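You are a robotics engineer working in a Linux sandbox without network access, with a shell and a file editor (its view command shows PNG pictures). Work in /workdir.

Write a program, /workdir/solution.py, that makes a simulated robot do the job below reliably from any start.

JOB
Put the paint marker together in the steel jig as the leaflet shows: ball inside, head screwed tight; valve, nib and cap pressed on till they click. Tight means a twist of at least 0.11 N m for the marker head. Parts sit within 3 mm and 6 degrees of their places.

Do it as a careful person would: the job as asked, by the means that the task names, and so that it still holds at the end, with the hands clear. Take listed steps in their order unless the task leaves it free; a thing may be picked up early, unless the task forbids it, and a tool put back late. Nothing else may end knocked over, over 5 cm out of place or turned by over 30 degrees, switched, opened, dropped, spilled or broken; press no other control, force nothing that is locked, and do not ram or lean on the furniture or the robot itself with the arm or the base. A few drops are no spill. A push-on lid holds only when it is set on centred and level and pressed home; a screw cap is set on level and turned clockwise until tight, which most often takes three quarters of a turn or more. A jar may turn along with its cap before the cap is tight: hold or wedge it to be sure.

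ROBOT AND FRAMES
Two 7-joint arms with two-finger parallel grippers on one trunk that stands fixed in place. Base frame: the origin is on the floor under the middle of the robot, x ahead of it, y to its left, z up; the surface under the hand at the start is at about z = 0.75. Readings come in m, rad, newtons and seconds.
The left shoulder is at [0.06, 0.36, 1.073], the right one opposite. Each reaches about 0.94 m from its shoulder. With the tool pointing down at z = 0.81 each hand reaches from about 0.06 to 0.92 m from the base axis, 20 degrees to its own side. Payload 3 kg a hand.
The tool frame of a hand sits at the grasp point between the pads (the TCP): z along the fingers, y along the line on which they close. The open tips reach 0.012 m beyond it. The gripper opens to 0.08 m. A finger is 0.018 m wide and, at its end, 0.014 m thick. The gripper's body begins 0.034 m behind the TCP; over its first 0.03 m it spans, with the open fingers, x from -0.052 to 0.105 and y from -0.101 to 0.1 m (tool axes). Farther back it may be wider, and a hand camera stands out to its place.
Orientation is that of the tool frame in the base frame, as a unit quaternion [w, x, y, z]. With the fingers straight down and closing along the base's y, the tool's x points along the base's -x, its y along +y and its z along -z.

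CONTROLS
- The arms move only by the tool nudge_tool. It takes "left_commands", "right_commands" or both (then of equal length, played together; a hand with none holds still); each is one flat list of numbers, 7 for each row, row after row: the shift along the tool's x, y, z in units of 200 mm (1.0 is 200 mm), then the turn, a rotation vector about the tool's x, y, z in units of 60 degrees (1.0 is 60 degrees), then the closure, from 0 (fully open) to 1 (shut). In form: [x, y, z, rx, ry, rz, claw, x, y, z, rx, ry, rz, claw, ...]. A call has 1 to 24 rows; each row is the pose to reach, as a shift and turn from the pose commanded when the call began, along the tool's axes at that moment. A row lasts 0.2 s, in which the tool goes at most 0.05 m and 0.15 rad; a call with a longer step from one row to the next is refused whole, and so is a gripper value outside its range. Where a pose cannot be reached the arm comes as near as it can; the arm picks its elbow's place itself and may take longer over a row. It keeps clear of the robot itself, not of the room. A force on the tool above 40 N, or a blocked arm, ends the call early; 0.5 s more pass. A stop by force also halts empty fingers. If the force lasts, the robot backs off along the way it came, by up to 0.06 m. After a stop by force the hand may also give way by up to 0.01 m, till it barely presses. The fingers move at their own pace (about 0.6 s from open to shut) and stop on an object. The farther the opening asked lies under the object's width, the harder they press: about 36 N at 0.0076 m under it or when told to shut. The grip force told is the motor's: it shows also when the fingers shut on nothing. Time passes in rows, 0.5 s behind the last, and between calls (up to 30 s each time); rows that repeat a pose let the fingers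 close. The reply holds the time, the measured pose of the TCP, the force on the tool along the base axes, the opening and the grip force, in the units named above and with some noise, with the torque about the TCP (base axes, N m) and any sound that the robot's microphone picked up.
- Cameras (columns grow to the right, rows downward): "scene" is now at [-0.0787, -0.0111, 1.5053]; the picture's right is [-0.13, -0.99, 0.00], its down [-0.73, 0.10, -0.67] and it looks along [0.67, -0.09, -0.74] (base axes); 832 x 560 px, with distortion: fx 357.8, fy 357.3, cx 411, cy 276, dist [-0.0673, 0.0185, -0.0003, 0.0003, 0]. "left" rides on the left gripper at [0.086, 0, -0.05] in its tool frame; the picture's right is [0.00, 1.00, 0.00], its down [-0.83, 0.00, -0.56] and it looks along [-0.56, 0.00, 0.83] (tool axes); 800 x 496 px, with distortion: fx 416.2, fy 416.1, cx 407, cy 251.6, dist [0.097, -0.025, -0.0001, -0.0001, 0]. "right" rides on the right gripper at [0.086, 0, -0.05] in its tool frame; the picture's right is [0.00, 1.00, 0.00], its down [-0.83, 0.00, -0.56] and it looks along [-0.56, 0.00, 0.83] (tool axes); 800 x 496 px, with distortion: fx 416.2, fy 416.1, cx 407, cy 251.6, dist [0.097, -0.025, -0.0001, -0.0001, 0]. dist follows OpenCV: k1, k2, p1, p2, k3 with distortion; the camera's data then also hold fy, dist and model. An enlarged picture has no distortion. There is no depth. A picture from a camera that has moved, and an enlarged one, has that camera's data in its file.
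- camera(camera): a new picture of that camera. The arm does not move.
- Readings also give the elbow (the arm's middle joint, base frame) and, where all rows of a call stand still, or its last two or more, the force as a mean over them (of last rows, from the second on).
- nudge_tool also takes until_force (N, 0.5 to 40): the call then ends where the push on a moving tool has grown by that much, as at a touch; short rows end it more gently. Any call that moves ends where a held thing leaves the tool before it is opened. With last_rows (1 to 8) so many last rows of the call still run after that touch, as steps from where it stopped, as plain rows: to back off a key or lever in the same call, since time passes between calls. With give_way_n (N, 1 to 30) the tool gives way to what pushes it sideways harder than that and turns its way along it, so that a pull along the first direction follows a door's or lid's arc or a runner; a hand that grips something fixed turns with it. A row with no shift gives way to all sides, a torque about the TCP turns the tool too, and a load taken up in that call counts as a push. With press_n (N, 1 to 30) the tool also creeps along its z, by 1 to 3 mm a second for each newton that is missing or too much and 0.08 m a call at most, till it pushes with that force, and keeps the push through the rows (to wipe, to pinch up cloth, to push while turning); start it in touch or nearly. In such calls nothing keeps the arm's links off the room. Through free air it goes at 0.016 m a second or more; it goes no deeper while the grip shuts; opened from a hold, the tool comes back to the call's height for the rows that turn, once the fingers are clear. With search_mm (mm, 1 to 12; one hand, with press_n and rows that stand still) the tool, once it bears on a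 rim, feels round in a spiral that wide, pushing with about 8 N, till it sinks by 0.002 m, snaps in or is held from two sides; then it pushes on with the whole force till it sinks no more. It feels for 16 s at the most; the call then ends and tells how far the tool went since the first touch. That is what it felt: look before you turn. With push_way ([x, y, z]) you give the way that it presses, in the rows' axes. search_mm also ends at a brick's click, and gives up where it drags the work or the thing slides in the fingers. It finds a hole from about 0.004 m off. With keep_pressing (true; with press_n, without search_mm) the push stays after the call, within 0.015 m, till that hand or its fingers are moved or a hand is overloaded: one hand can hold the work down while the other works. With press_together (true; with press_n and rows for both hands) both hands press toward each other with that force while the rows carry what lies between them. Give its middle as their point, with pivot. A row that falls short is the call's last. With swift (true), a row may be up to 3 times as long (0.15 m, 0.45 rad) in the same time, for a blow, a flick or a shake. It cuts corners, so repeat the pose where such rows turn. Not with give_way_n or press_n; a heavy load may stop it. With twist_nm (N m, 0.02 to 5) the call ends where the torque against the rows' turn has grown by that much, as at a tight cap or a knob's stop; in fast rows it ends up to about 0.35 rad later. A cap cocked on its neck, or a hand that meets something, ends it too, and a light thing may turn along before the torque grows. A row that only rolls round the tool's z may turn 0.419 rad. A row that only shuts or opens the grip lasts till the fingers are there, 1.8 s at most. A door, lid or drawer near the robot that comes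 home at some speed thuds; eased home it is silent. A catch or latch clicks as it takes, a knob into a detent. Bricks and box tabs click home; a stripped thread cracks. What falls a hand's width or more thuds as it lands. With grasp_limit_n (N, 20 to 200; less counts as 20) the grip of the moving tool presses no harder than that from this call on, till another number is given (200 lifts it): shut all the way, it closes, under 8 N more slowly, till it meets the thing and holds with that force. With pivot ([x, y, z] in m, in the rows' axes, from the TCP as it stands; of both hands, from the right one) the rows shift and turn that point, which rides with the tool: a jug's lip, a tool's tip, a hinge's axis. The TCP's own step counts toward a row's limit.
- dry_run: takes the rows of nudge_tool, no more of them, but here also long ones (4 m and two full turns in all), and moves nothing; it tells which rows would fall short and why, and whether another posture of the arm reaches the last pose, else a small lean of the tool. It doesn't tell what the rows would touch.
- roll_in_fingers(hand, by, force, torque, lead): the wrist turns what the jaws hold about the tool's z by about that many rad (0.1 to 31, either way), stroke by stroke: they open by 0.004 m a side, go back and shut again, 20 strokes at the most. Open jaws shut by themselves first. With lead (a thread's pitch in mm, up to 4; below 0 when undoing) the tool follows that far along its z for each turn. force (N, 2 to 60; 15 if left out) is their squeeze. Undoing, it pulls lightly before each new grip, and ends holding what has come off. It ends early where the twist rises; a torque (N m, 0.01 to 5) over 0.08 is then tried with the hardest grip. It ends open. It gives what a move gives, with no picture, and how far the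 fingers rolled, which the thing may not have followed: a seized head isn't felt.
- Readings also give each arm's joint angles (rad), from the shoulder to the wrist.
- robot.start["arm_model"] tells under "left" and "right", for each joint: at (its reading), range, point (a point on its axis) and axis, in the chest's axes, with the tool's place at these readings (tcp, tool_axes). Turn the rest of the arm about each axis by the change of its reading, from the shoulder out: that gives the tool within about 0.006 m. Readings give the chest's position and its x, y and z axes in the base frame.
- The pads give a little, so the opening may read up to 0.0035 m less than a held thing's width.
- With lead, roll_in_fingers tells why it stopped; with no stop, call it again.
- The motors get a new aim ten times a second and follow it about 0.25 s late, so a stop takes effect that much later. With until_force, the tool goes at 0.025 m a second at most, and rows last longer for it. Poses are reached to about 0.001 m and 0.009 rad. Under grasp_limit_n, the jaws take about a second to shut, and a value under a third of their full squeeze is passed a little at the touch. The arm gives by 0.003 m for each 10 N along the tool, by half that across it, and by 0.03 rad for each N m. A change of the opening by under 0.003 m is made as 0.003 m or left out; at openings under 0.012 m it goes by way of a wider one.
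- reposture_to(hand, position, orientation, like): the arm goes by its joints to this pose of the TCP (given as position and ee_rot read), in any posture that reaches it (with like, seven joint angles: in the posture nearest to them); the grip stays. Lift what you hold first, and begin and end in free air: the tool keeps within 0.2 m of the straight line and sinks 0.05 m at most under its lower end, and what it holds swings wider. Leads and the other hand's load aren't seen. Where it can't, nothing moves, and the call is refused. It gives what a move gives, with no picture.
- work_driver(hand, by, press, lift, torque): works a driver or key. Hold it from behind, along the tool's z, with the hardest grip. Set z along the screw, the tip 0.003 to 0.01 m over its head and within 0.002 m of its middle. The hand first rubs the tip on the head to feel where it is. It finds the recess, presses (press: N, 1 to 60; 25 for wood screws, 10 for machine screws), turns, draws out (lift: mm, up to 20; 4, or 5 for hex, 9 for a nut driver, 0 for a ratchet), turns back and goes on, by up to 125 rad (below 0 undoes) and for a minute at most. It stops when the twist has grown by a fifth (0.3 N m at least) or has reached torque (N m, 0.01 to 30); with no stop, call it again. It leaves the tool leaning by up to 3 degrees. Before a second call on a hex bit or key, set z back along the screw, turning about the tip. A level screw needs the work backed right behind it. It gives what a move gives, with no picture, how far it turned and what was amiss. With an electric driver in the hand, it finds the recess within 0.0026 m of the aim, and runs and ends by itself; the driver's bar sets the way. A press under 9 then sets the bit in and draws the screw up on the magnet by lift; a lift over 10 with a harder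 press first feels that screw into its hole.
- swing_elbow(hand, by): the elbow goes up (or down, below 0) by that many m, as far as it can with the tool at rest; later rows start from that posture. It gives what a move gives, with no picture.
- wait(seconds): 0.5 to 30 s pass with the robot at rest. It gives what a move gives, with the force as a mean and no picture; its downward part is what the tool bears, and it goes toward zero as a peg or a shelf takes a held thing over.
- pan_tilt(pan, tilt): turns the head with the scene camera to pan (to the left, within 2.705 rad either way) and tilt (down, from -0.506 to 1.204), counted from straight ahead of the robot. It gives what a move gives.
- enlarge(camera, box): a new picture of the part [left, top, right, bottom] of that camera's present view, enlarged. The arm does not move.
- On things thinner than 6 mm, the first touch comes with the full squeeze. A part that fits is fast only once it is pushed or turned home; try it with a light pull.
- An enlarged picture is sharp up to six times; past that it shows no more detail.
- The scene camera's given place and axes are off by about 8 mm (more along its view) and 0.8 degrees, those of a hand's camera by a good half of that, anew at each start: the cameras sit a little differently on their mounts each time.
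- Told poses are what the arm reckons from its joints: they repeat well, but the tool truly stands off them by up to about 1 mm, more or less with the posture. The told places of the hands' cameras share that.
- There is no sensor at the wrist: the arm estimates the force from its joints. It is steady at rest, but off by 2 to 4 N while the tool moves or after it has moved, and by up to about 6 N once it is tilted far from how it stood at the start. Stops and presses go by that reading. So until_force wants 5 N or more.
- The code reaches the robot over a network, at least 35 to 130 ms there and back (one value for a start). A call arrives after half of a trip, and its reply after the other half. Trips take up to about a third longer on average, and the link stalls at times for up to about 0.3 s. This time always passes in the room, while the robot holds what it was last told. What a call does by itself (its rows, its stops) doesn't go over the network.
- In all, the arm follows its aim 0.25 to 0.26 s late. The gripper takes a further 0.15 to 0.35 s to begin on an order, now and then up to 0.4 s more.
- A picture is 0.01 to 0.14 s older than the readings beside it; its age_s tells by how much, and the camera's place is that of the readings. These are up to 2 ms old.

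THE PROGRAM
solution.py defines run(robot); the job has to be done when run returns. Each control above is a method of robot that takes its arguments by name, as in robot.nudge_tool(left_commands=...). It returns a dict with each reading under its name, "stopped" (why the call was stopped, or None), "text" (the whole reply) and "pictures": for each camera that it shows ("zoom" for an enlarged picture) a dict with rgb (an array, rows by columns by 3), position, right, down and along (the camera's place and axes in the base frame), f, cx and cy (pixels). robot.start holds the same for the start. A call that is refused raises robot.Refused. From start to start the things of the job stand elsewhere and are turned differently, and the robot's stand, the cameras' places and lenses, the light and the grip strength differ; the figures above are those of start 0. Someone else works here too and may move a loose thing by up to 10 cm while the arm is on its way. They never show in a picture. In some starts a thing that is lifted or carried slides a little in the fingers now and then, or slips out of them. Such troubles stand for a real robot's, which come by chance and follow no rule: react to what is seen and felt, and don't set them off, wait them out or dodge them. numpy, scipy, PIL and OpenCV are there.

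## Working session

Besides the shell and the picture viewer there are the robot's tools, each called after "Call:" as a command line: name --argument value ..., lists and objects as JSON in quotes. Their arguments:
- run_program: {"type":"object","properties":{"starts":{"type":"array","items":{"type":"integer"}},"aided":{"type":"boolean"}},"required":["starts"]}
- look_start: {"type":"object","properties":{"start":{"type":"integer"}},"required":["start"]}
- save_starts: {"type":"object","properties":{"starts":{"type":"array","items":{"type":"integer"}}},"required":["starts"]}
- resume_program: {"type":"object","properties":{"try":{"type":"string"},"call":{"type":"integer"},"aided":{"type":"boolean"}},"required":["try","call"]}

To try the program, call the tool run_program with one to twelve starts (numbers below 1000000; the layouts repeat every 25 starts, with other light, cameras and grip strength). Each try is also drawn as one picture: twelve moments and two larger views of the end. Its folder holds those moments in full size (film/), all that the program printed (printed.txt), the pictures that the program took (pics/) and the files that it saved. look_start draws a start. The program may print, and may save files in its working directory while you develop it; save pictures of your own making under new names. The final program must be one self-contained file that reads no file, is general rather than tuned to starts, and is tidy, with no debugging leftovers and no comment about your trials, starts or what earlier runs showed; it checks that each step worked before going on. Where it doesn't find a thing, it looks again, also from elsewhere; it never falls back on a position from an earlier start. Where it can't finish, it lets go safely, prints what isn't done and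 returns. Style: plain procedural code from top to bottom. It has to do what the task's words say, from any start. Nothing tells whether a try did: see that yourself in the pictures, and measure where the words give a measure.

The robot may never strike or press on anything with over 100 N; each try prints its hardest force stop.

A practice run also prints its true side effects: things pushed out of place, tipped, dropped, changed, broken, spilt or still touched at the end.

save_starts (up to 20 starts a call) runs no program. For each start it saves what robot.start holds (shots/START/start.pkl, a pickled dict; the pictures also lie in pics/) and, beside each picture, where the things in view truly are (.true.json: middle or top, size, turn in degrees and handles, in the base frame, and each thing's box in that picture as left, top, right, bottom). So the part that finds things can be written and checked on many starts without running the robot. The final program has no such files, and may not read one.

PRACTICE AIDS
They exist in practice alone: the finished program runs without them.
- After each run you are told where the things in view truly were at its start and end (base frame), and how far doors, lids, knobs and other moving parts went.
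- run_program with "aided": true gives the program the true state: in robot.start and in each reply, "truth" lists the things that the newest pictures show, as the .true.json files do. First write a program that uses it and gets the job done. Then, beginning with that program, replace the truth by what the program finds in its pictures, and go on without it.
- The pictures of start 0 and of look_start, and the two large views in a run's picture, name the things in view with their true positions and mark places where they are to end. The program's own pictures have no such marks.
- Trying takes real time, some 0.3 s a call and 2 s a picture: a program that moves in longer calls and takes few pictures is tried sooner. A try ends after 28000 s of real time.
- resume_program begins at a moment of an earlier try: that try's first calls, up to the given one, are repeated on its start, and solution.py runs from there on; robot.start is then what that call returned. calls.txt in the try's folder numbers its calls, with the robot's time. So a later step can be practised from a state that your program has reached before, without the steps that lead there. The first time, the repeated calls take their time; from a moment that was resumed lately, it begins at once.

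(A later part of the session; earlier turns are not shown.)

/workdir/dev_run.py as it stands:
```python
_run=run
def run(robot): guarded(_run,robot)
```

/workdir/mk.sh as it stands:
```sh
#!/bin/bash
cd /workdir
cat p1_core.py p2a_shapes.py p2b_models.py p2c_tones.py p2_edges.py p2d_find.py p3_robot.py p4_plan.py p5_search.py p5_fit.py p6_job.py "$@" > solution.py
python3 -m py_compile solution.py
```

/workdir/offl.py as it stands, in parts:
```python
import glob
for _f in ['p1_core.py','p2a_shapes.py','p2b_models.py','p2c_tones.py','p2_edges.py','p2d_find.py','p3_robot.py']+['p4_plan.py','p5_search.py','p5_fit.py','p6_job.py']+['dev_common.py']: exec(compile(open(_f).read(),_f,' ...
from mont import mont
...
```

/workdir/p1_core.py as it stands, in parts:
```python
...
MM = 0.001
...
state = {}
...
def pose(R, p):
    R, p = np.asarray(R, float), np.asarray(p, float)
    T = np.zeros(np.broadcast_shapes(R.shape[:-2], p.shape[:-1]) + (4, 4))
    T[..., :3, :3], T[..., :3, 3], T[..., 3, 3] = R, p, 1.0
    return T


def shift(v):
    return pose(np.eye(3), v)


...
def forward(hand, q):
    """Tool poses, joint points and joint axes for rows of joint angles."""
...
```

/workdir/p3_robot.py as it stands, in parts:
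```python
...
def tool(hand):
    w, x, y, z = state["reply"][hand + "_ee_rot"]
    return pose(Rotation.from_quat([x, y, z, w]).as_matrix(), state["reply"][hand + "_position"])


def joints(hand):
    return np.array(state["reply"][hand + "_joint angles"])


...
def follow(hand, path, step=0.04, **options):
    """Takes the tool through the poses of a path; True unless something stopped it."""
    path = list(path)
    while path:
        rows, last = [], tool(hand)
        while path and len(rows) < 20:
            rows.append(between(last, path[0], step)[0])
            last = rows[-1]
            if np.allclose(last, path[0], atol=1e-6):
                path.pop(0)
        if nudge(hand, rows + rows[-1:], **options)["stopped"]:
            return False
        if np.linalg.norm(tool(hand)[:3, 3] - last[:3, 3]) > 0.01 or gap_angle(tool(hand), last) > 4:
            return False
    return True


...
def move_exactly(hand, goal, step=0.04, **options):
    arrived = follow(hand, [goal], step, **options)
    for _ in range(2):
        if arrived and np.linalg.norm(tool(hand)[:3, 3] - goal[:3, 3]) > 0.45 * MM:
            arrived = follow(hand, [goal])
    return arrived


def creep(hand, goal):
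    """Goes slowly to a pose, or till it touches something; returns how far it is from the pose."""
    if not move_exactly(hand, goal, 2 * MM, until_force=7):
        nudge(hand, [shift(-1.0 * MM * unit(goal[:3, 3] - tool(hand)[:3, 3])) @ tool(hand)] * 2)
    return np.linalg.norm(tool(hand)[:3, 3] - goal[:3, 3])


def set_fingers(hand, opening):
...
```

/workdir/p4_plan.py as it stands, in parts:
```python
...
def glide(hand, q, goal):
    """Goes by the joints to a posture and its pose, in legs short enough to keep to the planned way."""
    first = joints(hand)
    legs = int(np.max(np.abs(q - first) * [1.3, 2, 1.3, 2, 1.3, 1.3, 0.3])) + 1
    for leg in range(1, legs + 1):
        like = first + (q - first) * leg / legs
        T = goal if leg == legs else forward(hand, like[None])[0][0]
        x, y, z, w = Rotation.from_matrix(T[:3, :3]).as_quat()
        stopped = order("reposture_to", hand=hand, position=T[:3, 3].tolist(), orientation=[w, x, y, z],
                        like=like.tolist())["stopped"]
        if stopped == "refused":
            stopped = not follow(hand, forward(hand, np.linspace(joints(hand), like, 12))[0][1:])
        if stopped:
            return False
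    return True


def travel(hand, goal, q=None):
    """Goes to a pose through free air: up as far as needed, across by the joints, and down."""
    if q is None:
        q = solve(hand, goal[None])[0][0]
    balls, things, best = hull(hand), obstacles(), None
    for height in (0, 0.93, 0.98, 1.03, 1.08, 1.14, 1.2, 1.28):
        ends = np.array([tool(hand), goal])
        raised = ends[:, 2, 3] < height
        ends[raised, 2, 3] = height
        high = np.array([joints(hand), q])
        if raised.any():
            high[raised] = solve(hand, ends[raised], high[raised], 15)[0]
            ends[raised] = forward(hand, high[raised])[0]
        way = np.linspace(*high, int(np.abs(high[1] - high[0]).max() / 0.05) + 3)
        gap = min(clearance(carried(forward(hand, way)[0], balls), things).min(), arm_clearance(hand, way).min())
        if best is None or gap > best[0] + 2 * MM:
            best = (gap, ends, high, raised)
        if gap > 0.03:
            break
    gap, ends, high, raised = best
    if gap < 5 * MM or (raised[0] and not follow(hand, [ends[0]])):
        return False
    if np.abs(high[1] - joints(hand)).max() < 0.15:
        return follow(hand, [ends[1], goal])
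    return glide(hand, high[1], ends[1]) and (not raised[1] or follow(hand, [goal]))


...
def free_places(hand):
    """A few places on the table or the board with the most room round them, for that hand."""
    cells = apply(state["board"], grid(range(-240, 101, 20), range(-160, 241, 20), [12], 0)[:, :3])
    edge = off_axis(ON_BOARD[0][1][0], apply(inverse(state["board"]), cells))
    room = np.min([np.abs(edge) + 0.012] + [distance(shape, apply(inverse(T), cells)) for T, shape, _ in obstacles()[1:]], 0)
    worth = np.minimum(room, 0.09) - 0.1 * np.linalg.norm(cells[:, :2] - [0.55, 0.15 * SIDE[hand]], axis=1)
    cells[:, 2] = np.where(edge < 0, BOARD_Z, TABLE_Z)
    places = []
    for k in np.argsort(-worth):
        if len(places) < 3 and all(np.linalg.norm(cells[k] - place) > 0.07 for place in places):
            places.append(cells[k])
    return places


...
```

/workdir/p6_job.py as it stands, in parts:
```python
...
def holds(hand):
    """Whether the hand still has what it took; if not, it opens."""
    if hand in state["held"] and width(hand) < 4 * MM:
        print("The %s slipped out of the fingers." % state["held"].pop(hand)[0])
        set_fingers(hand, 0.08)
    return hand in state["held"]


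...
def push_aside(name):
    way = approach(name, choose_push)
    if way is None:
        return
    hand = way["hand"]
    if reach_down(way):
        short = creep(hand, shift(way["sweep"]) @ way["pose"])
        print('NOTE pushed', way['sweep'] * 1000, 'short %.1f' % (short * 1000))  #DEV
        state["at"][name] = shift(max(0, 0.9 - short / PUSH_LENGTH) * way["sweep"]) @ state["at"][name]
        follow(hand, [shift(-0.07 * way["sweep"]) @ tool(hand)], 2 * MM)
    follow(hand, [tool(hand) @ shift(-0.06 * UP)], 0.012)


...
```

```bash
cd /workdir && mkdir -p bak2 && cp p*.py bak2/ && python3 - <<'EOF'
import re
def sub(f,a,b):
    s=open(f).read(); assert s.count(a)==1,(f,a,s.count(a)); open(f,'w').write(s.replace(a,b))
sub('p3_robot.py','''    """Takes the tool through the poses of a path; True unless something stopped it."""
    path = list(path)
''','''    """Takes the tool through the poses of a path, gently if it holds a part; True unless something stopped it."""
    path, step = list(path), min(step, 0.02) if hand in state["held"] else step
''')
sub('p3_robot.py','''def creep(hand, goal):
    """Goes slowly to a pose, or till it touches something; returns how far it is from the pose."""
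    if not move_exactly(hand, goal, 2 * MM, until_force=7):''','''def creep(hand, goal, touch=7):
    """Goes slowly to a pose, or till it touches something with that force; returns how far it is from the pose."""
    if not move_exactly(hand, goal, 2 * MM, until_force=touch):''')
sub('p4_plan.py','''    """Goes by the joints to a posture and its pose, in legs short enough to keep to the planned way."""
''','''    """Goes by the joints to a posture and its pose, in legs short enough to keep to the planned way.

    A part is carried along that way in rows, which are slower, and only the elbow is then set by the joints.
    """
''')
sub('p4_plan.py','''        x, y, z, w = Rotation.from_matrix(T[:3, :3]).as_quat()
''','''        way = [*forward(hand, np.linspace(joints(hand), like, 9))[0][1:-1], T]
        if hand in state["held"] and not follow(hand, way) and state["reply"]["stopped"]:
            return False
        print('      carried', np.round(joints(hand) - like, 2), '%.1f' % (1000 * np.linalg.norm(tool(hand)[:3, 3] - T[:3, 3]))) if hand in state["held"] else 0  #DEV
        x, y, z, w = Rotation.from_matrix(T[:3, :3]).as_quat()
''')
sub('p4_plan.py','''            stopped = not follow(hand, forward(hand, np.linspace(joints(hand), like, 12))[0][1:])
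''','''            stopped = not follow(hand, way[-1:] if hand in state["held"] else way)
''')
sub('p4_plan.py','for height in (0, 0.93, 0.98, 1.03, 1.08, 1.14, 1.2, 1.28):','for height in (0, 0.84, 0.87, 0.9, 0.93, 0.98, 1.03, 1.08, 1.14, 1.2, 1.28):')
sub('p4_plan.py','range(-160, 241, 20), [12], 0)','range(-160, 201, 20), [12], 0)')
sub('p6_job.py','short = creep(hand, shift(way["sweep"]) @ way["pose"])','short = creep(hand, shift(way["sweep"]) @ way["pose"], 12)')
EOF
grep -n "def travel" -A28 p4_plan.py
```

```text
121:def travel(hand, goal, q=None):
122-    """Goes to a pose through free air: up as far as needed, across by the joints, and down."""
123-    if q is None:
124-        q = solve(hand, goal[None])[0][0]
125-    balls, things, best = hull(hand), obstacles(), None
126-    for height in (0, 0.84, 0.87, 0.9, 0.93, 0.98, 1.03, 1.08, 1.14, 1.2, 1.28):
127-        ends = np.array([tool(hand), goal])
128-        raised = ends[:, 2, 3] < height
129-        ends[raised, 2, 3] = height
130-        high = np.array([joints(hand), q])
131-        if raised.any():
132-            high[raised] = solve(hand, ends[raised], high[raised], 15)[0]
133-            ends[raised] = forward(hand, high[raised])[0]
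134-        way = np.linspace(*high, int(np.abs(high[1] - high[0]).max() / 0.05) + 3)
135-        gap = min(clearance(carried(forward(hand, way)[0], balls), things).min(), arm_clearance(hand, way).min())
136-        if best is None or gap > best[0] + 2 * MM:
137-            best = (gap, ends, high, raised)
138-        if gap > 0.03:
139-            break
140-    gap, ends, high, raised = best
141-    if gap < 5 * MM or (raised[0] and not follow(hand, [ends[0]])):
142-        return False
143-    if np.abs(high[1] - joints(hand)).max() < 0.15:
144-        return follow(hand, [ends[1], goal])
145-    return glide(hand, high[1], ends[1]) and (not raised[1] or follow(hand, [goal]))
146-
147-
148-def park(hand):
149-    goal = pose(DOWN, [0.26, 0.5 * SIDE[hand], 1.15])
```

```bash
cd /workdir && python3 - <<'EOF'
def sub(f,a,b):
    s=open(f).read(); assert s.count(a)==1,(f,a,s.count(a)); open(f,'w').write(s.replace(a,b))
sub('p4_plan.py','for height in (0, 0.84, 0.87, 0.9, 0.93, 0.98, 1.03, 1.08, 1.14, 1.2, 1.28):','for height in (0,) + (0.84, 0.87, 0.9) * (hand in state["held"]) + (0.93, 0.98, 1.03, 1.08, 1.14, 1.2, 1.28):')
sub('p6_job.py','''    """Whether the hand still has what it took; if not, it opens."""
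''','''    """Whether the hand still has what it took; if not, it opens."""
    if hand in state["held"] and state["reply"]["stopped"]:
        set_fingers(hand, 0)
''')
EOF
./mk.sh dev_common.py dev_run.py && echo ok
```

```text
ok
```

Call:
run_program --starts '[200,205,212,213,214,215,216,217,220,221,222,223]' --aided true

```text
start 200: the program ran to its end; ended at 1200 s after 718 calls; force stops 0; side effects: none; picture: runs/029_start200/film.png
truly, at the start (base frame, m): steel jig middle [0.609, -0.124, 0.776], turned 23.0 degrees; marker barrel middle [0.763, -0.196, 0.773], turned -99.0 degrees; mixing ball middle [0.513, -0.003, 0.764], turned 151.0 degrees; yellow flow ring middle [0.699, -0.016, 0.762], turned 145.0 degrees; marker valve middle [0.814, -0.015, 0.761], turned -84.0 degrees; marker head middle [0.635, 0.029, 0.774], turned 139.0 degrees; marker nib middle [0.444, 0.039, 0.758], turned 5.0 degrees; marker cap middle [0.766, -0.058, 0.772], turned 84.0 degrees; paint marker leaflet middle [0.65, -0.448, 0.883], turned -180.0 degrees; purple tape roll middle [0.468, -0.311, 0.772], turned 0.0 degrees; paint marker board middle [0.63, -0.05, 0.761], turned -180.0 degrees
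truly, at the end (base frame, m): steel jig middle [0.61, -0.124, 0.776], turned 22.0 degrees; marker barrel middle [0.61, -0.124, 0.819], turned -158.0 degrees; mixing ball middle [0.614, -0.125, 0.78], turned -55.0 degrees; yellow flow ring middle [0.61, -0.124, 0.876], turned 66.0 degrees; marker valve middle [0.61, -0.124, 0.87], turned 96.0 degrees; marker head middle [0.61, -0.124, 0.879], turned 66.0 degrees; marker cap middle [0.61, -0.124, 0.909], turned 66.0 degrees

start 205: the program ran to its end; ended at 905 s after 551 calls; force stops 0; side effects: none; picture: runs/029_start205/film.png
truly, at the start (base frame, m): steel jig middle [0.486, 0.033, 0.776], turned 153.0 degrees; marker barrel middle [0.783, -0.073, 0.807], turned -113.0 degrees; mixing ball middle [0.661, -0.013, 0.764], turned -167.0 degrees; yellow flow ring middle [0.654, -0.048, 0.762], turned 62.0 degrees; marker valve middle [0.719, 0.008, 0.771], turned -24.0 degrees; marker head middle [0.605, -0.051, 0.774], turned -164.0 degrees; marker nib middle [0.729, -0.104, 0.762], turned -142.0 degrees; marker cap middle [0.644, 0.102, 0.769], turned 130.0 degrees; paint marker leaflet middle [0.65, -0.398, 0.883], turned -180.0 degrees; purple tape roll middle [0.468, -0.261, 0.772], turned 0.0 degrees; paint marker board middle [0.63, 0.0, 0.761], turned 180.0 degrees
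truly, at the end (base frame, m): steel jig middle [0.486, 0.033, 0.776], turned 153.0 degrees; marker barrel middle [0.486, 0.033, 0.819], turned -26.0 degrees; mixing ball middle [0.487, 0.034, 0.78], turned -45.0 degrees; yellow flow ring middle [0.486, 0.033, 0.876], turned 117.0 degrees; marker valve middle [0.486, 0.033, 0.87], turned 37.0 degrees; marker head middle [0.486, 0.033, 0.879], turned -19.0 degrees; marker nib middle [0.486, 0.033, 0.905], turned -46.0 degrees; marker cap middle [0.486, 0.033, 0.909], turned -12.0 degrees

start 212: the program ran to its end; ended at 949 s after 610 calls; force stops 0; side effects: none; picture: runs/029_start212/film.png
truly, at the start (base frame, m): steel jig middle [0.624, -0.184, 0.776], turned -113.0 degrees; marker barrel middle [0.73, -0.13, 0.807], turned 149.0 degrees; mixing ball middle [0.646, -0.095, 0.764], turned -116.0 degrees; yellow flow ring middle [0.491, -0.08, 0.762], turned -49.0 degrees; marker valve middle [0.762, -0.08, 0.773], turned -180.0 degrees; marker head middle [0.641, -0.021, 0.774], turned 25.0 degrees; marker nib middle [0.525, -0.165, 0.765], turned 157.0 degrees; marker cap middle [0.355, -0.045, 0.765], turned -157.0 degrees; purple tape roll middle [0.468, -0.361, 0.772], turned 0.0 degrees; paint marker leaflet middle [0.65, -0.498, 0.883], turned -180.0 degrees; paint marker board middle [0.63, -0.1, 0.761], turned -180.0 degrees
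truly, at the end (base frame, m): steel jig middle [0.624, -0.184, 0.776], turned -114.0 degrees; marker barrel middle [0.624, -0.184, 0.819], turned 67.0 degrees; mixing ball middle [0.625, -0.187, 0.78], turned -54.0 degrees; marker valve middle [0.624, -0.184, 0.87], turned 81.0 degrees; marker head middle [0.624, -0.184, 0.879], turned -10.0 degrees; marker cap middle [0.624, -0.184, 0.909], turned -113.0 degrees

start 213: the program ran to its end; ended at 1095 s after 682 calls; force stops 0; side effects: none; picture: runs/029_start213/film.png
truly, at the start (base frame, m): steel jig middle [0.637, -0.009, 0.776], turned -168.0 degrees; marker barrel middle [0.618, 0.126, 0.807], turned -72.0 degrees; mixing ball middle [0.546, -0.025, 0.764], turned 175.0 degrees; yellow flow ring middle [0.505, 0.052, 0.762], turned -52.0 degrees; marker valve middle [0.777, 0.088, 0.772], turned -14.0 degrees; marker head middle [0.783, 0.036, 0.774], turned -45.0 degrees; marker nib middle [0.682, 0.082, 0.765], turned -103.0 degrees; marker cap middle [0.499, 0.107, 0.772], turned 33.0 degrees; paint marker leaflet middle [0.651, -0.351, 0.883], turned 179.0 degrees; purple tape roll middle [0.468, -0.211, 0.772], turned 0.0 degrees; paint marker board middle [0.63, 0.05, 0.761], turned 180.0 degrees
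truly, at the end (base frame, m): steel jig middle [0.637, -0.009, 0.776], turned -168.0 degrees; marker barrel middle [0.638, -0.008, 0.819], turned -167.0 degrees; mixing ball middle [0.635, -0.007, 0.78], turned 148.0 degrees; yellow flow ring middle [0.638, -0.009, 0.876], turned -142.0 degrees; marker valve middle [0.638, -0.008, 0.87], turned -87.0 degrees; marker head middle [0.638, -0.008, 0.879], turned 119.0 degrees; marker nib middle [0.638, -0.009, 0.905], turned 35.0 degrees; marker cap middle [0.638, -0.009, 0.909], turned -19.0 degrees

start 214: the program ran to its end; ended at 959 s after 603 calls; force stops 0; side effects: none; picture: runs/029_start214/film.png
truly, at the start (base frame, m): steel jig middle [0.68, 0.01, 0.776], turned -180.0 degrees; marker barrel middle [0.777, 0.047, 0.807], turned -172.0 degrees; mixing ball middle [0.707, 0.104, 0.764], turned 29.0 degrees; yellow flow ring middle [0.633, 0.135, 0.762], turned -37.0 degrees; marker valve middle [0.809, 0.113, 0.771], turned -67.0 degrees; marker head middle [0.583, 0.014, 0.774], turned -129.0 degrees; marker nib middle [0.739, 0.161, 0.758], turned 105.0 degrees; marker cap middle [0.552, 0.104, 0.772], turned 155.0 degrees; purple tape roll middle [0.518, -0.211, 0.772], turned 0.0 degrees; paint marker leaflet middle [0.7, -0.348, 0.883], turned -180.0 degrees; paint marker board middle [0.68, 0.05, 0.761], turned -180.0 degrees
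truly, at the end (base frame, m): steel jig middle [0.68, 0.01, 0.776], turned 180.0 degrees; marker barrel middle [0.68, 0.01, 0.819], turned -179.0 degrees; mixing ball middle [0.682, 0.007, 0.78], turned -19.0 degrees; yellow flow ring middle [0.679, 0.01, 0.876], turned -113.0 degrees; marker valve middle [0.68, 0.01, 0.87], turned -78.0 degrees; marker head middle [0.68, 0.01, 0.879], turned -55.0 degrees; marker nib middle [0.563, 0.23, 0.758], turned 120.0 degrees; marker cap middle [0.552, 0.105, 0.773], turned 125.0 degrees

start 215: the program ran to its end; ended at 397 s after 318 calls; force stops 0; side effects: none; picture: runs/029_start215/film.png
truly, at the start (base frame, m): steel jig middle [0.608, 0.026, 0.776], turned 22.0 degrees; marker barrel middle [0.741, 0.02, 0.807], turned -135.0 degrees; mixing ball middle [0.565, 0.139, 0.772], turned 170.0 degrees; yellow flow ring middle [0.764, 0.144, 0.762], turned 7.0 degrees; marker valve middle [0.519, 0.045, 0.771], turned -88.0 degrees; marker head middle [0.498, 0.176, 0.774], turned 83.0 degrees; marker nib middle [0.692, 0.117, 0.765], turned 87.0 degrees; marker cap middle [0.462, 0.117, 0.77], turned 180.0 degrees; paint marker leaflet middle [0.65, -0.298, 0.883], turned -180.0 degrees; purple tape roll middle [0.468, -0.161, 0.772], turned 0.0 degrees; paint marker board middle [0.63, 0.1, 0.761], turned 180.0 degrees
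truly, at the end (base frame, m): steel jig middle [0.608, 0.026, 0.776], turned 22.0 degrees; marker barrel middle [0.741, 0.02, 0.807], turned -135.0 degrees; mixing ball middle [0.565, 0.139, 0.772], turned 170.0 degrees; yellow flow ring middle [0.764, 0.144, 0.762], turned 7.0 degrees; marker valve middle [0.519, 0.045, 0.771], turned -88.0 degrees; marker head middle [0.388, 0.041, 0.765], turned 150.0 degrees; marker nib middle [0.692, 0.117, 0.765], turned 87.0 degrees; marker cap middle [0.462, 0.117, 0.77], turned 180.0 degrees

start 216: the program ran to its end; ended at 1008 s after 639 calls; force stops 0; side effects: none; picture: runs/029_start216/film.png
truly, at the start (base frame, m): steel jig middle [0.764, 0.022, 0.776], turned -164.0 degrees; marker barrel middle [0.646, 0.258, 0.764], turned -167.0 degrees; mixing ball middle [0.717, 0.184, 0.764], turned 51.0 degrees; yellow flow ring middle [0.608, 0.021, 0.762], turned 150.0 degrees; marker valve middle [0.705, 0.108, 0.771], turned 63.0 degrees; marker head middle [0.512, 0.202, 0.766], turned -6.0 degrees; marker nib middle [0.634, 0.083, 0.765], turned 69.0 degrees; marker cap middle [0.79, 0.118, 0.773], turned -143.0 degrees; paint marker leaflet middle [0.75, -0.298, 0.883], turned -180.0 degrees; purple tape roll middle [0.568, -0.161, 0.772], turned 0.0 degrees; paint marker board middle [0.73, 0.1, 0.761], turned -180.0 degrees
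truly, at the end (base frame, m): steel jig middle [0.764, 0.023, 0.776], turned -164.0 degrees; marker barrel middle [0.764, 0.023, 0.819], turned 17.0 degrees; mixing ball middle [0.762, 0.025, 0.78], turned 96.0 degrees; yellow flow ring middle [0.764, 0.023, 0.876], turned 177.0 degrees; marker valve middle [0.764, 0.023, 0.87], turned 51.0 degrees; marker head middle [0.764, 0.023, 0.879], turned -5.0 degrees; marker nib middle [0.764, 0.023, 0.905], turned -139.0 degrees; marker cap middle [0.764, 0.023, 0.909], turned -73.0 degrees

start 217: the program ran to its end; ended at 1127 s after 721 calls; force stops 0; side effects: none; picture: runs/029_start217/film.png
truly, at the start (base frame, m): steel jig middle [0.702, -0.186, 0.776], turned -174.0 degrees; marker barrel middle [0.794, -0.171, 0.807], turned 10.0 degrees; mixing ball middle [0.684, -0.099, 0.764], turned -46.0 degrees; yellow flow ring middle [0.793, -0.021, 0.762], turned 4.0 degrees; marker valve middle [0.516, -0.156, 0.763], turned -24.0 degrees; marker head middle [0.657, 0.054, 0.766], turned -136.0 degrees; marker nib middle [0.6, -0.14, 0.765], turned 37.0 degrees; marker cap middle [0.474, -0.062, 0.765], turned -171.0 degrees; purple tape roll middle [0.518, -0.361, 0.772], turned 0.0 degrees; paint marker leaflet middle [0.7, -0.498, 0.883], turned -180.0 degrees; paint marker board middle [0.68, -0.1, 0.761], turned -180.0 degrees
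truly, at the end (base frame, m): steel jig middle [0.706, -0.186, 0.776], turned -174.0 degrees; marker barrel middle [0.705, -0.187, 0.819], turned 6.0 degrees; mixing ball middle [0.706, -0.189, 0.78], turned -15.0 degrees; yellow flow ring middle [0.705, -0.187, 0.876], turned 25.0 degrees; marker head middle [0.705, -0.187, 0.879], turned -100.0 degrees; marker cap middle [0.705, -0.187, 0.909], turned 140.0 degrees

start 220: the program ran to its end; ended at 1047 s after 636 calls; force stops 0; side effects: none; picture: runs/029_start220/film.png
truly, at the start (base frame, m): steel jig middle [0.473, 0.028, 0.776], turned -153.0 degrees; marker barrel middle [0.773, -0.036, 0.807], turned -81.0 degrees; mixing ball middle [0.721, 0.024, 0.764], turned -98.0 degrees; yellow flow ring middle [0.539, 0.135, 0.762], turned 173.0 degrees; marker valve middle [0.662, 0.089, 0.771], turned 1.0 degrees; marker head middle [0.863, 0.2, 0.766], turned 42.0 degrees; marker nib middle [0.698, -0.07, 0.758], turned 92.0 degrees; marker cap middle [0.64, 0.139, 0.772], turned 54.0 degrees; purple tape roll middle [0.468, -0.211, 0.772], turned 0.0 degrees; paint marker leaflet middle [0.65, -0.348, 0.883], turned -180.0 degrees; paint marker board middle [0.63, 0.05, 0.761], turned 180.0 degrees
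truly, at the end (base frame, m): steel jig middle [0.471, 0.027, 0.775], turned -154.0 degrees; marker barrel middle [0.466, 0.026, 0.819], turned -154.0 degrees; mixing ball middle [0.467, 0.027, 0.779], turned -96.0 degrees; yellow flow ring middle [0.459, 0.026, 0.874], turned -122.0 degrees; marker valve middle [0.46, 0.026, 0.869], turned 102.0 degrees; marker head middle [0.459, 0.026, 0.878], turned 27.0 degrees; marker nib middle [0.456, 0.026, 0.903], turned -151.0 degrees; marker cap middle [0.456, 0.026, 0.907], turned 1.0 degrees

start 221: the program ran to its end; ended at 1089 s after 689 calls; force stops 0; side effects: none; picture: runs/029_start221/film.png
truly, at the start (base frame, m): steel jig middle [0.616, -0.119, 0.776], turned 51.0 degrees; marker barrel middle [0.856, -0.181, 0.764], turned -130.0 degrees; mixing ball middle [0.653, -0.013, 0.764], turned -130.0 degrees; yellow flow ring middle [0.61, -0.03, 0.762], turned 15.0 degrees; marker valve middle [0.772, 0.035, 0.771], turned 124.0 degrees; marker head middle [0.501, -0.13, 0.774], turned 59.0 degrees; marker nib middle [0.717, -0.071, 0.765], turned 123.0 degrees; marker cap middle [0.609, 0.032, 0.772], turned 9.0 degrees; purple tape roll middle [0.468, -0.311, 0.772], turned 0.0 degrees; paint marker leaflet middle [0.65, -0.448, 0.883], turned -180.0 degrees; paint marker board middle [0.63, -0.05, 0.761], turned -180.0 degrees
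truly, at the end (base frame, m): steel jig middle [0.616, -0.119, 0.776], turned 51.0 degrees; marker barrel middle [0.616, -0.12, 0.819], turned -128.0 degrees; mixing ball middle [0.613, -0.12, 0.78], turned 67.0 degrees; yellow flow ring middle [0.617, -0.12, 0.876], turned 152.0 degrees; marker valve middle [0.616, -0.12, 0.87], turned 115.0 degrees; marker head middle [0.616, -0.12, 0.879], turned 171.0 degrees; marker nib middle [0.616, -0.12, 0.905], turned -168.0 degrees; marker cap middle [0.616, -0.12, 0.909], turned -9.0 degrees

start 222: the program ran to its end; ended at 863 s after 543 calls; force stops 0; side effects: none; picture: runs/029_start222/film.png
truly, at the start (base frame, m): steel jig middle [0.603, -0.002, 0.776], turned 179.0 degrees; marker barrel middle [0.734, 0.006, 0.807], turned -32.0 degrees; mixing ball middle [0.479, 0.131, 0.764], turned -133.0 degrees; yellow flow ring middle [0.748, 0.114, 0.762], turned -96.0 degrees; marker valve middle [0.664, 0.096, 0.771], turned 1.0 degrees; marker head middle [0.425, 0.021, 0.766], turned -178.0 degrees; marker nib middle [0.715, 0.06, 0.765], turned -21.0 degrees; marker cap middle [0.524, 0.123, 0.772], turned 146.0 degrees; purple tape roll middle [0.468, -0.211, 0.772], turned 0.0 degrees; paint marker leaflet middle [0.65, -0.348, 0.883], turned -180.0 degrees; paint marker board middle [0.63, 0.05, 0.761], turned -180.0 degrees
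truly, at the end (base frame, m): steel jig middle [0.603, -0.002, 0.776], turned 179.0 degrees; marker barrel middle [0.603, -0.002, 0.819], turned -1.0 degrees; mixing ball middle [0.604, 0.0, 0.78], turned -77.0 degrees; yellow flow ring middle [0.604, -0.002, 0.876], turned -11.0 degrees; marker valve middle [0.603, -0.002, 0.87], turned -179.0 degrees; marker head middle [0.603, -0.002, 0.879], turned 159.0 degrees; marker nib middle [0.603, -0.002, 0.905], turned 41.0 degrees; marker cap middle [0.603, -0.002, 0.909], turned 23.0 degrees

start 223: the program ran to its end; ended at 945 s after 589 calls; force stops 0; side effects: none; picture: runs/029_start223/film.png
truly, at the start (base frame, m): steel jig middle [0.649, -0.07, 0.776], turned 107.0 degrees; marker barrel middle [0.757, -0.046, 0.807], turned 10.0 degrees; mixing ball middle [0.731, 0.075, 0.764], turned -146.0 degrees; yellow flow ring middle [0.569, 0.098, 0.759], turned -124.0 degrees; marker valve middle [0.68, 0.101, 0.763], turned -151.0 degrees; marker head middle [0.558, -0.108, 0.767], turned -21.0 degrees; marker nib middle [0.625, 0.025, 0.765], turned 93.0 degrees; marker cap middle [0.505, 0.058, 0.773], turned 60.0 degrees; paint marker leaflet middle [0.65, -0.398, 0.883], turned -180.0 degrees; purple tape roll middle [0.468, -0.261, 0.772], turned 0.0 degrees; paint marker board middle [0.63, 0.0, 0.761], turned 180.0 degrees
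truly, at the end (base frame, m): steel jig middle [0.649, -0.07, 0.776], turned 107.0 degrees; marker barrel middle [0.65, -0.07, 0.819], turned -73.0 degrees; mixing ball middle [0.649, -0.073, 0.78], turned -157.0 degrees; yellow flow ring middle [0.65, -0.07, 0.876], turned 170.0 degrees; marker valve middle [0.65, -0.07, 0.87], turned 0.0 degrees; marker head middle [0.65, -0.07, 0.879], turned 152.0 degrees; marker nib middle [0.65, -0.07, 0.905], turned -32.0 degrees; marker cap middle [0.65, -0.07, 0.909], turned -81.0 degrees
```

```bash
cd /workdir; python3 dg.py 029; grep -h "carried" runs/029_*/printed.txt | awk '{print $NF}' | sort -n | tail -12 | tr '\n' ' '
```

```text
start200 L0: J[-1.05,0.2,,0.44] ok@42 |barrel~R lost:barrel(0.00,-0.04) |barrel~R !barrel2(1,-3,1 89/90) down |barrelL ok@218 |ballR NOTE neck 1.27 ok@274 |valve~R down |valveR <snap> ok@396 |ringL ok@455 |headL ok@534 |nibL <snap> ok@597 |cap~R down |capL <snap> ok@711 The marker is put together.
start205 L5: J[-0.29,0.23,0.61] ok@53 |barrelR ok@123 |ballL NOTE neck 1.23 ok@182 |valveL <snap> ok@247 |ringL ok@308 |headR ok@395 |nibR held0.26 <snap> ok@460 |capL !cap2(-1,-0,0 75/105) |capL |capL <snap> ok@545 The marker is put together.
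start212 L12: J[-0.54,-0.05,0.21] ok@41 |barrelR ok@116 |ballL <thud> NOTE neck 1.40 ok@171 |valveR |valveR !valve2(-2,3,-2 0/0) |valveR |valveR |valveR |valveR !valve2(-2,2,-2 0/0) |valveR |valveR <snap> ok@313 |ringR ok@377 |headR ok@457 |nibR <snap> ok@529 |capL <snap> ok@603 The marker is put together.
start213 L13: J[-0.05,-0.21,0.69] ok@44 SHUT IN head |head~L down |barrelR ok@164 |ballL !ball2(-6,1,11 0/0) NOT TAKEN l [539.5 -23.5 782.4] F [ 0.3  1.  -1.5] w 0.0 |ballL NOT TAKEN l [540.8 -24.5 782.4] F [-1.1  0.7  0.8] w 0.0 |ballL <thud> NOTE neck 1.10 ok@276 |valveL <snap> ok@347 |ringL NOT TAKEN l [504.3  52.6 799.1] F [-0.6 -0.3  0. ] w 30.6 |ringL ok@435 |headL ok@513 |nib~L down |nibL <snap> ok@606 |capL <snap> ok@674 The marker is put together.
start214 L14: J[0.95,-0.57,0.41] ok@54 |barrelL ok@116 |ballL NOTE neck 0.99 ok@162 |valveL <snap> ok@226 |ringR ok@289 |head~L down |headR ok@412 |nib~L down |nibL lost:nib(0.39,0.45) |nibL lost:nib(0.52,0.44) |nibL lost:nib(0.52,0.44) |nibL lost:nib(0.53,0.43) |nibL lost:nib(0.44,0.44) |nibL lost:nib(0.50,0.44) |nibL lost:nib(0.50,0.44) |nibL lost:nib(0.53,0.43) |nibL lost:nib(0.49,0.45) |nibL lost:nib(0.40,0.44) |nibL lost:nib(0.43,0.44) Not done: nib pressed in, cap pressed on.
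start215 L15: !ball1(-1,1,-8 0/1) J[-0.73,-0.29,0.22] ok@37 SHUT IN head |head~R down !ball1(-0,-0,-8 0/1) |barrelL lost:barrel(0.36,0.32) |barrelL lost:barrel(0.36,0.31) !ball1(-1,-0,-8 0/1) |barrelL lost:barrel(0.37,0.32) |barrelL lost:barrel(0.38,0.31) !ball1(-0,1,-8 0/1) |barrelL lost:barrel(0.36,0.31) |barrelL lost:barrel(0.36,0.30) !ball1(0,1,-8 0/1) |barrelL lost:barrel(0.33,0.34) |barrelL lost:barrel(0.37,0.30) !ball1(-0,0,-8 0/1) |barrelL lost:barrel(0.36,0.32) |barrelL lost:barrel(0.36,0.31) !ball1(-0,0,-8 0/1) |barrelL lost:barrel(0.37,0.31) |barrelL lost:barrel(0.36,0.30) Not done: barrel set in the jig, ball put in the barrel, val
start216 L16: J[0.02,-0.04,0.06] ok@39 |barrelL ok@106 |ballL <thud> NOTE neck 1.08 ok@152 |valveL <thud> The valve slipped out of the fingers. |valveL <snap> ok@253 |ringR <thud> The ring slipped out of the fingers. |ringL ok@364 |headL ok@450 |nibR <snap> ok@519 |cap~L down |capR <snap> ok@631 The marker is put together.
start217 L17: J[-1.63,0.71,0.35] ok@43 |barrelR held0.28 JAM held0.27 held0.29 JAM JAM down !barrel1(1,-12,1 0/0) |barrelR |barrelR ok@242 |ballR NOTE neck 1.26 ok@298 |valveR <thud> The valve slipped out of the fingers. |valveR <snap> ok@411 |ringR ok@481 |headR ok@570 |nibR <snap> ok@639 |capR <snap> ok@714 The marker is put together.
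start220 L20: J[-0.72,-0.05,0.54] ok@38 SHUT IN cap |cap~L down |barrelR STOP[ in row 7 (right hand): the held thing left the tool; the commanded po] The barrel slipped out of the fingers. |barrelR lost:barrel(0.01,-0.02) |barrelR ok@228 |ballL NOTE neck 0.94 ok@288 |valveL <snap> ok@357 |ringL ok@416 |headL base0.00 base0.00 ok@496 |nibR <snap> shows22/0.61 ok@557 |capL <snap> ok@630 The marker is put together.
start221 L21: J[-0.48,-0.11,0.16] ok@48 SHUT IN head |head~L down |barrel~R down |barrelL ok@206 |ballL <thud> NOTE neck 0.45 ok@264 |valveL <snap> ok@336 |ringL ok@399 |headL ok@481 |nib~L down |nibL NOT TAKEN l [564.  156.8 767.2] F [ 0.2  0.1 -0.5] w 0.0 |nibL <snap> ok@607 |capR <snap> ok@682 The marker is put together.
start222 L22: J[-0.37,-0.46,0.19] ok@43 |barrelL ok@118 |ballR NOTE neck 0.98 ok@173 |valveR |valveR base0.19 <snap> ok@260 |ringL ok@319 |headR ok@404 |nibL <snap> ok@465 |capL <snap> ok@536 The marker is put together.
start223 L23: J[-0.67,-0.,,0.84] ok@43 |barrelR ok@117 |ballL <thud> NOTE neck 1.39 ok@176 |valveL <snap> ok@244 |ringR ok@310 |head~R down |headL ok@432 |nibR <snap> ok@503 |capR <snap> ok@581 The marker is put together.
1.3 1.4 1.4 1.4 1.4 1.4 1.5 1.6 1.6 1.8 1.8 2.0 
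```

```bash
cd /workdir && cat mont.py; cat offl.py; ls runs/029_start214/*.jpg | tail -32 | head -12; ls runs/029_start215/*.jpg | sed -n 20,40p
```

```text
import sys, cv2, numpy as np
def mont(files, out, cols=2, scale=1.0):
    ims=[cv2.imread(f) if isinstance(f,str) else f for f in files]
    ims=[cv2.resize(i,None,fx=scale,fy=scale,interpolation=cv2.INTER_AREA if scale<1 else cv2.INTER_CUBIC) for i in ims]
    h=max(i.shape[0] for i in ims); w=max(i.shape[1] for i in ims)
    rows=(len(ims)+cols-1)//cols
    M=np.zeros((rows*h,cols*w,3),np.uint8)
    for k,i in enumerate(ims):
        M[(k//cols)*h:(k//cols)*h+i.shape[0],(k%cols)*w:(k%cols)*w+i.shape[1]]=i
    cv2.imwrite(out,M)
if __name__=='__main__':
    mont(sys.argv[4:],sys.argv[1],int(sys.argv[2]),float(sys.argv[3]))
import glob
for _f in ['p1_core.py','p2a_shapes.py','p2b_models.py','p2c_tones.py','p2_edges.py','p2d_find.py','p3_robot.py']+['p4_plan.py','p5_search.py','p5_fit.py','p6_job.py']+['dev_common.py']: exec(compile(open(_f).read(),_f,'exec'))
from mont import mont
def offline(pk):
    state.update(pickle.load(open(pk,'rb')))
    rep={}
    for h in HANDS:
        G=pose(DOWN,[0.26,0.5*SIDE[h],1.15]); rep[h+'_joint angles']=solve(h,G[None])[0][0]; rep[h+'_position']=G[:3,3]; rep[h+'_ee_rot']=[0,0,1,0]; rep[h+'_grip_width']=0.08
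    state['reply']=rep
def why(name,top=3):
    T=state['at'][name]; rows=[]
    names=['board','n1','n2','n3','leaf','tape','cam','cal','wall']+list(state['at'])
    ways=grasps(name,HOLD[name],LEANS,2.8*MM); pk=pickings(name,ways)
    print('  ',name,middle(name,T)*1000,'ax',T[:3,2],'picks',len(pk),{(w['hand'][0],w['kind'][1],w['kind'][3]) for w in pk})
    for w in ways if not pk else ():
        P=T@w['grasp']
        if P[2,2]<-0.55 and abs(P[2,1])<0.55:
            b=np.concatenate([carried((P@shift(-k*UP))[None],gripper(w['opening'])) for k in (0,0.008,0.02,0.04)],1)
            g0=clearance(b,[])[0]; g=[g0]+[clearance(b,[o])[0] for o in obstacles(name)]
            rows.append((min(g),w['kind'],[((['table']+names)[i],round(float(x)*1000,1)) for i,x in enumerate(g) if x<0.003 and (i==0 or x<g0)]))
    for r in sorted(rows,key=lambda r:-r[0])[:top]: print('      ',r[1:])
def truthful():
    state['board']=shift(state['truth'][FULL['board']]['centre'][:2]+[0.75])
    for n,T in state['at'].items():
        c=np.array(state['truth'][FULL[n]]['centre']); T=shift(c-middle(n,T))@T; state['at'][n]=rested(n,T,T[:3,3]+UP,0.0015)
def loadview(f):
    p=pickle.load(open(f,'rb'))
    v=dict(rgb=cv2.imdecode(p['rgb'],1).astype(np.float32)/170,eye=p['eye'],f=p['f'],centre=p['centre'],free=cv2.imdecode(p['free'],0).astype(np.float32),tones={},smooth={})
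    return v,p
shown=[]
def dshow(v,items,tag):
    im=np.clip(v['rgb'][...,::-1]*255,0,255).astype(np.uint8).copy(); im[v['free']<0.5]//=2
    for T,ed in items:
        e=ed(T,v,0.0005)
        for u,t in zip(project(v,apply(T,e[0])),e[3]):
            if abs(u).max()<5000: cv2.circle(im,tuple(int(x) for x in np.round(u*8)),8,(0,255,0) if t else (0,0,255),-1,cv2.LINE_AA,3)
    cv2.putText(im,tag,(5,20),0,0.7,(255,255,0),2); shown.append(im)
def offline_v(f,done=None):
    import os
    offline(os.path.dirname(f)+'/s0.pkl'); v,p=loadview(f)
    state.update(at=p['at'],held=p['held'],board=p['board'],truth=p.get('truth'))
    state['done']=list(HOLD)[:done or 0]
    if done: model_marker(state['done'])
    return v,p
def show(out='tmp/m.png',cols=2,scale=0.7):
    for i,im in enumerate(shown): cv2.imwrite('tmp/_s%02d.png'%i,im)
    mont(['tmp/_s%02d.png'%i for i in range(len(shown))],out,cols,scale); shown.clear()
def setq(h,q):
    T=forward(h,q[None])[0][0]; x,y,z,ww=Rotation.from_matrix(T[:3,:3]).as_quat()
    state['reply'].update({h+'_joint angles':q,h+'_position':T[:3,3],h+'_ee_rot':[ww,x,y,z]})
def sett(h,T,w=None):
    setq(h,solve(h,T[None])[0][0])
    if w is not None: state['reply'][h+'_grip_width']=w
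runs/029_start214/d134_board.jpg
runs/029_start214/d135_nib.jpg
runs/029_start214/d136_jig.jpg
runs/029_start214/d137_cap.jpg
runs/029_start214/d138_nib.jpg
runs/029_start214/d139_board.jpg
runs/029_start214/d140_nib.jpg
runs/029_start214/d141_jig.jpg
runs/029_start214/d142_cap.jpg
runs/029_start214/d143_nib.jpg
runs/029_start214/d144_board.jpg
runs/029_start214/d145_nib.jpg
runs/029_start215/d020_head.jpg
runs/029_start215/d021_cap.jpg
runs/029_start215/d022_valve.jpg
runs/029_start215/d023_ring.jpg
runs/029_start215/d024_nib.jpg
runs/029_start215/d025_ball.jpg
runs/029_start215/d026_jig.jpg
runs/029_start215/d027_barrel.jpg
runs/029_start215/d028_head.jpg
runs/029_start215/d029_cap.jpg
runs/029_start215/d030_valve.jpg
runs/029_start215/d031_ring.jpg
runs/029_start215/d032_nib.jpg
runs/029_start215/d033_ball.jpg
runs/029_start215/d034_board.jpg
runs/029_start215/d035_barrel.jpg
runs/029_start215/d036_jig.jpg
runs/029_start215/d037_barrel.jpg
runs/029_start215/d038_head.jpg
runs/029_start215/d039_cap.jpg
runs/029_start215/d040_valve.jpg
```

```bash
cd /workdir && python3 mont.py tmp/m.png 2 0.7 runs/029_start214/d143_nib.jpg runs/029_start214/d145_nib.jpg runs/029_start215/d027_barrel.jpg runs/029_start215/d035_barrel.jpg; grep -n "seen nib" runs/029_start214/printed.txt | tail -4 | cut -c1-200;  grep -n "seen barrel" runs/029_start215/printed.txt | head -4 | cut -c1-200
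```

```text
271:   seen nib 1 sup 0.85 col 0.97 [564.66 229.38 757.51] ax [0.87 0.5  0.  ] err [ 1.66 -0.62 -0.49] tilt 89/90 gap 1.1
274:   seen nib 2 sup 0.40 col 0.44 [562.96 230.11 757.52] ax [ 0.87  0.5  -0.  ] err [-0.04  0.11 -0.48] tilt 90/90 gap 0.0
277:   seen nib 1 sup 0.89 col 0.97 [564.05 230.2  757.52] ax [0.87 0.5  0.  ] err [ 1.05  0.2  -0.48] tilt 89/90 gap 1.0
280:   seen nib 2 sup 0.43 col 0.44 [563.2  230.43 757.92] ax [ 0.87  0.49 -0.03] err [ 0.2   0.43 -0.08] tilt 91/90 gap -0.7
2:   seen barrel 1 sup 0.49 col 0.84 [737.91  21.04 807.56] ax [-0.  0.  1.] err [-3.09  1.04  0.56] tilt 0/0 gap -4.2
28:   seen barrel 1 sup 0.49 col 0.84 [738.35  20.13 807.54] ax [-0.  0.  1.] err [-2.65  0.13  0.54] tilt 0/0 gap -3.7
36:   seen barrel 1 sup 0.49 col 0.84 [738.55  20.02 807.54] ax [-0.  0.  1.] err [-2.45  0.02  0.54] tilt 0/0 gap -3.7
45:   seen barrel 2 sup 0.36 col 0.32 [741.81  20.67 807.66] ax [-0. -0.  1.] err [0.81 0.67 0.66] tilt 0/0 gap -1.4
```

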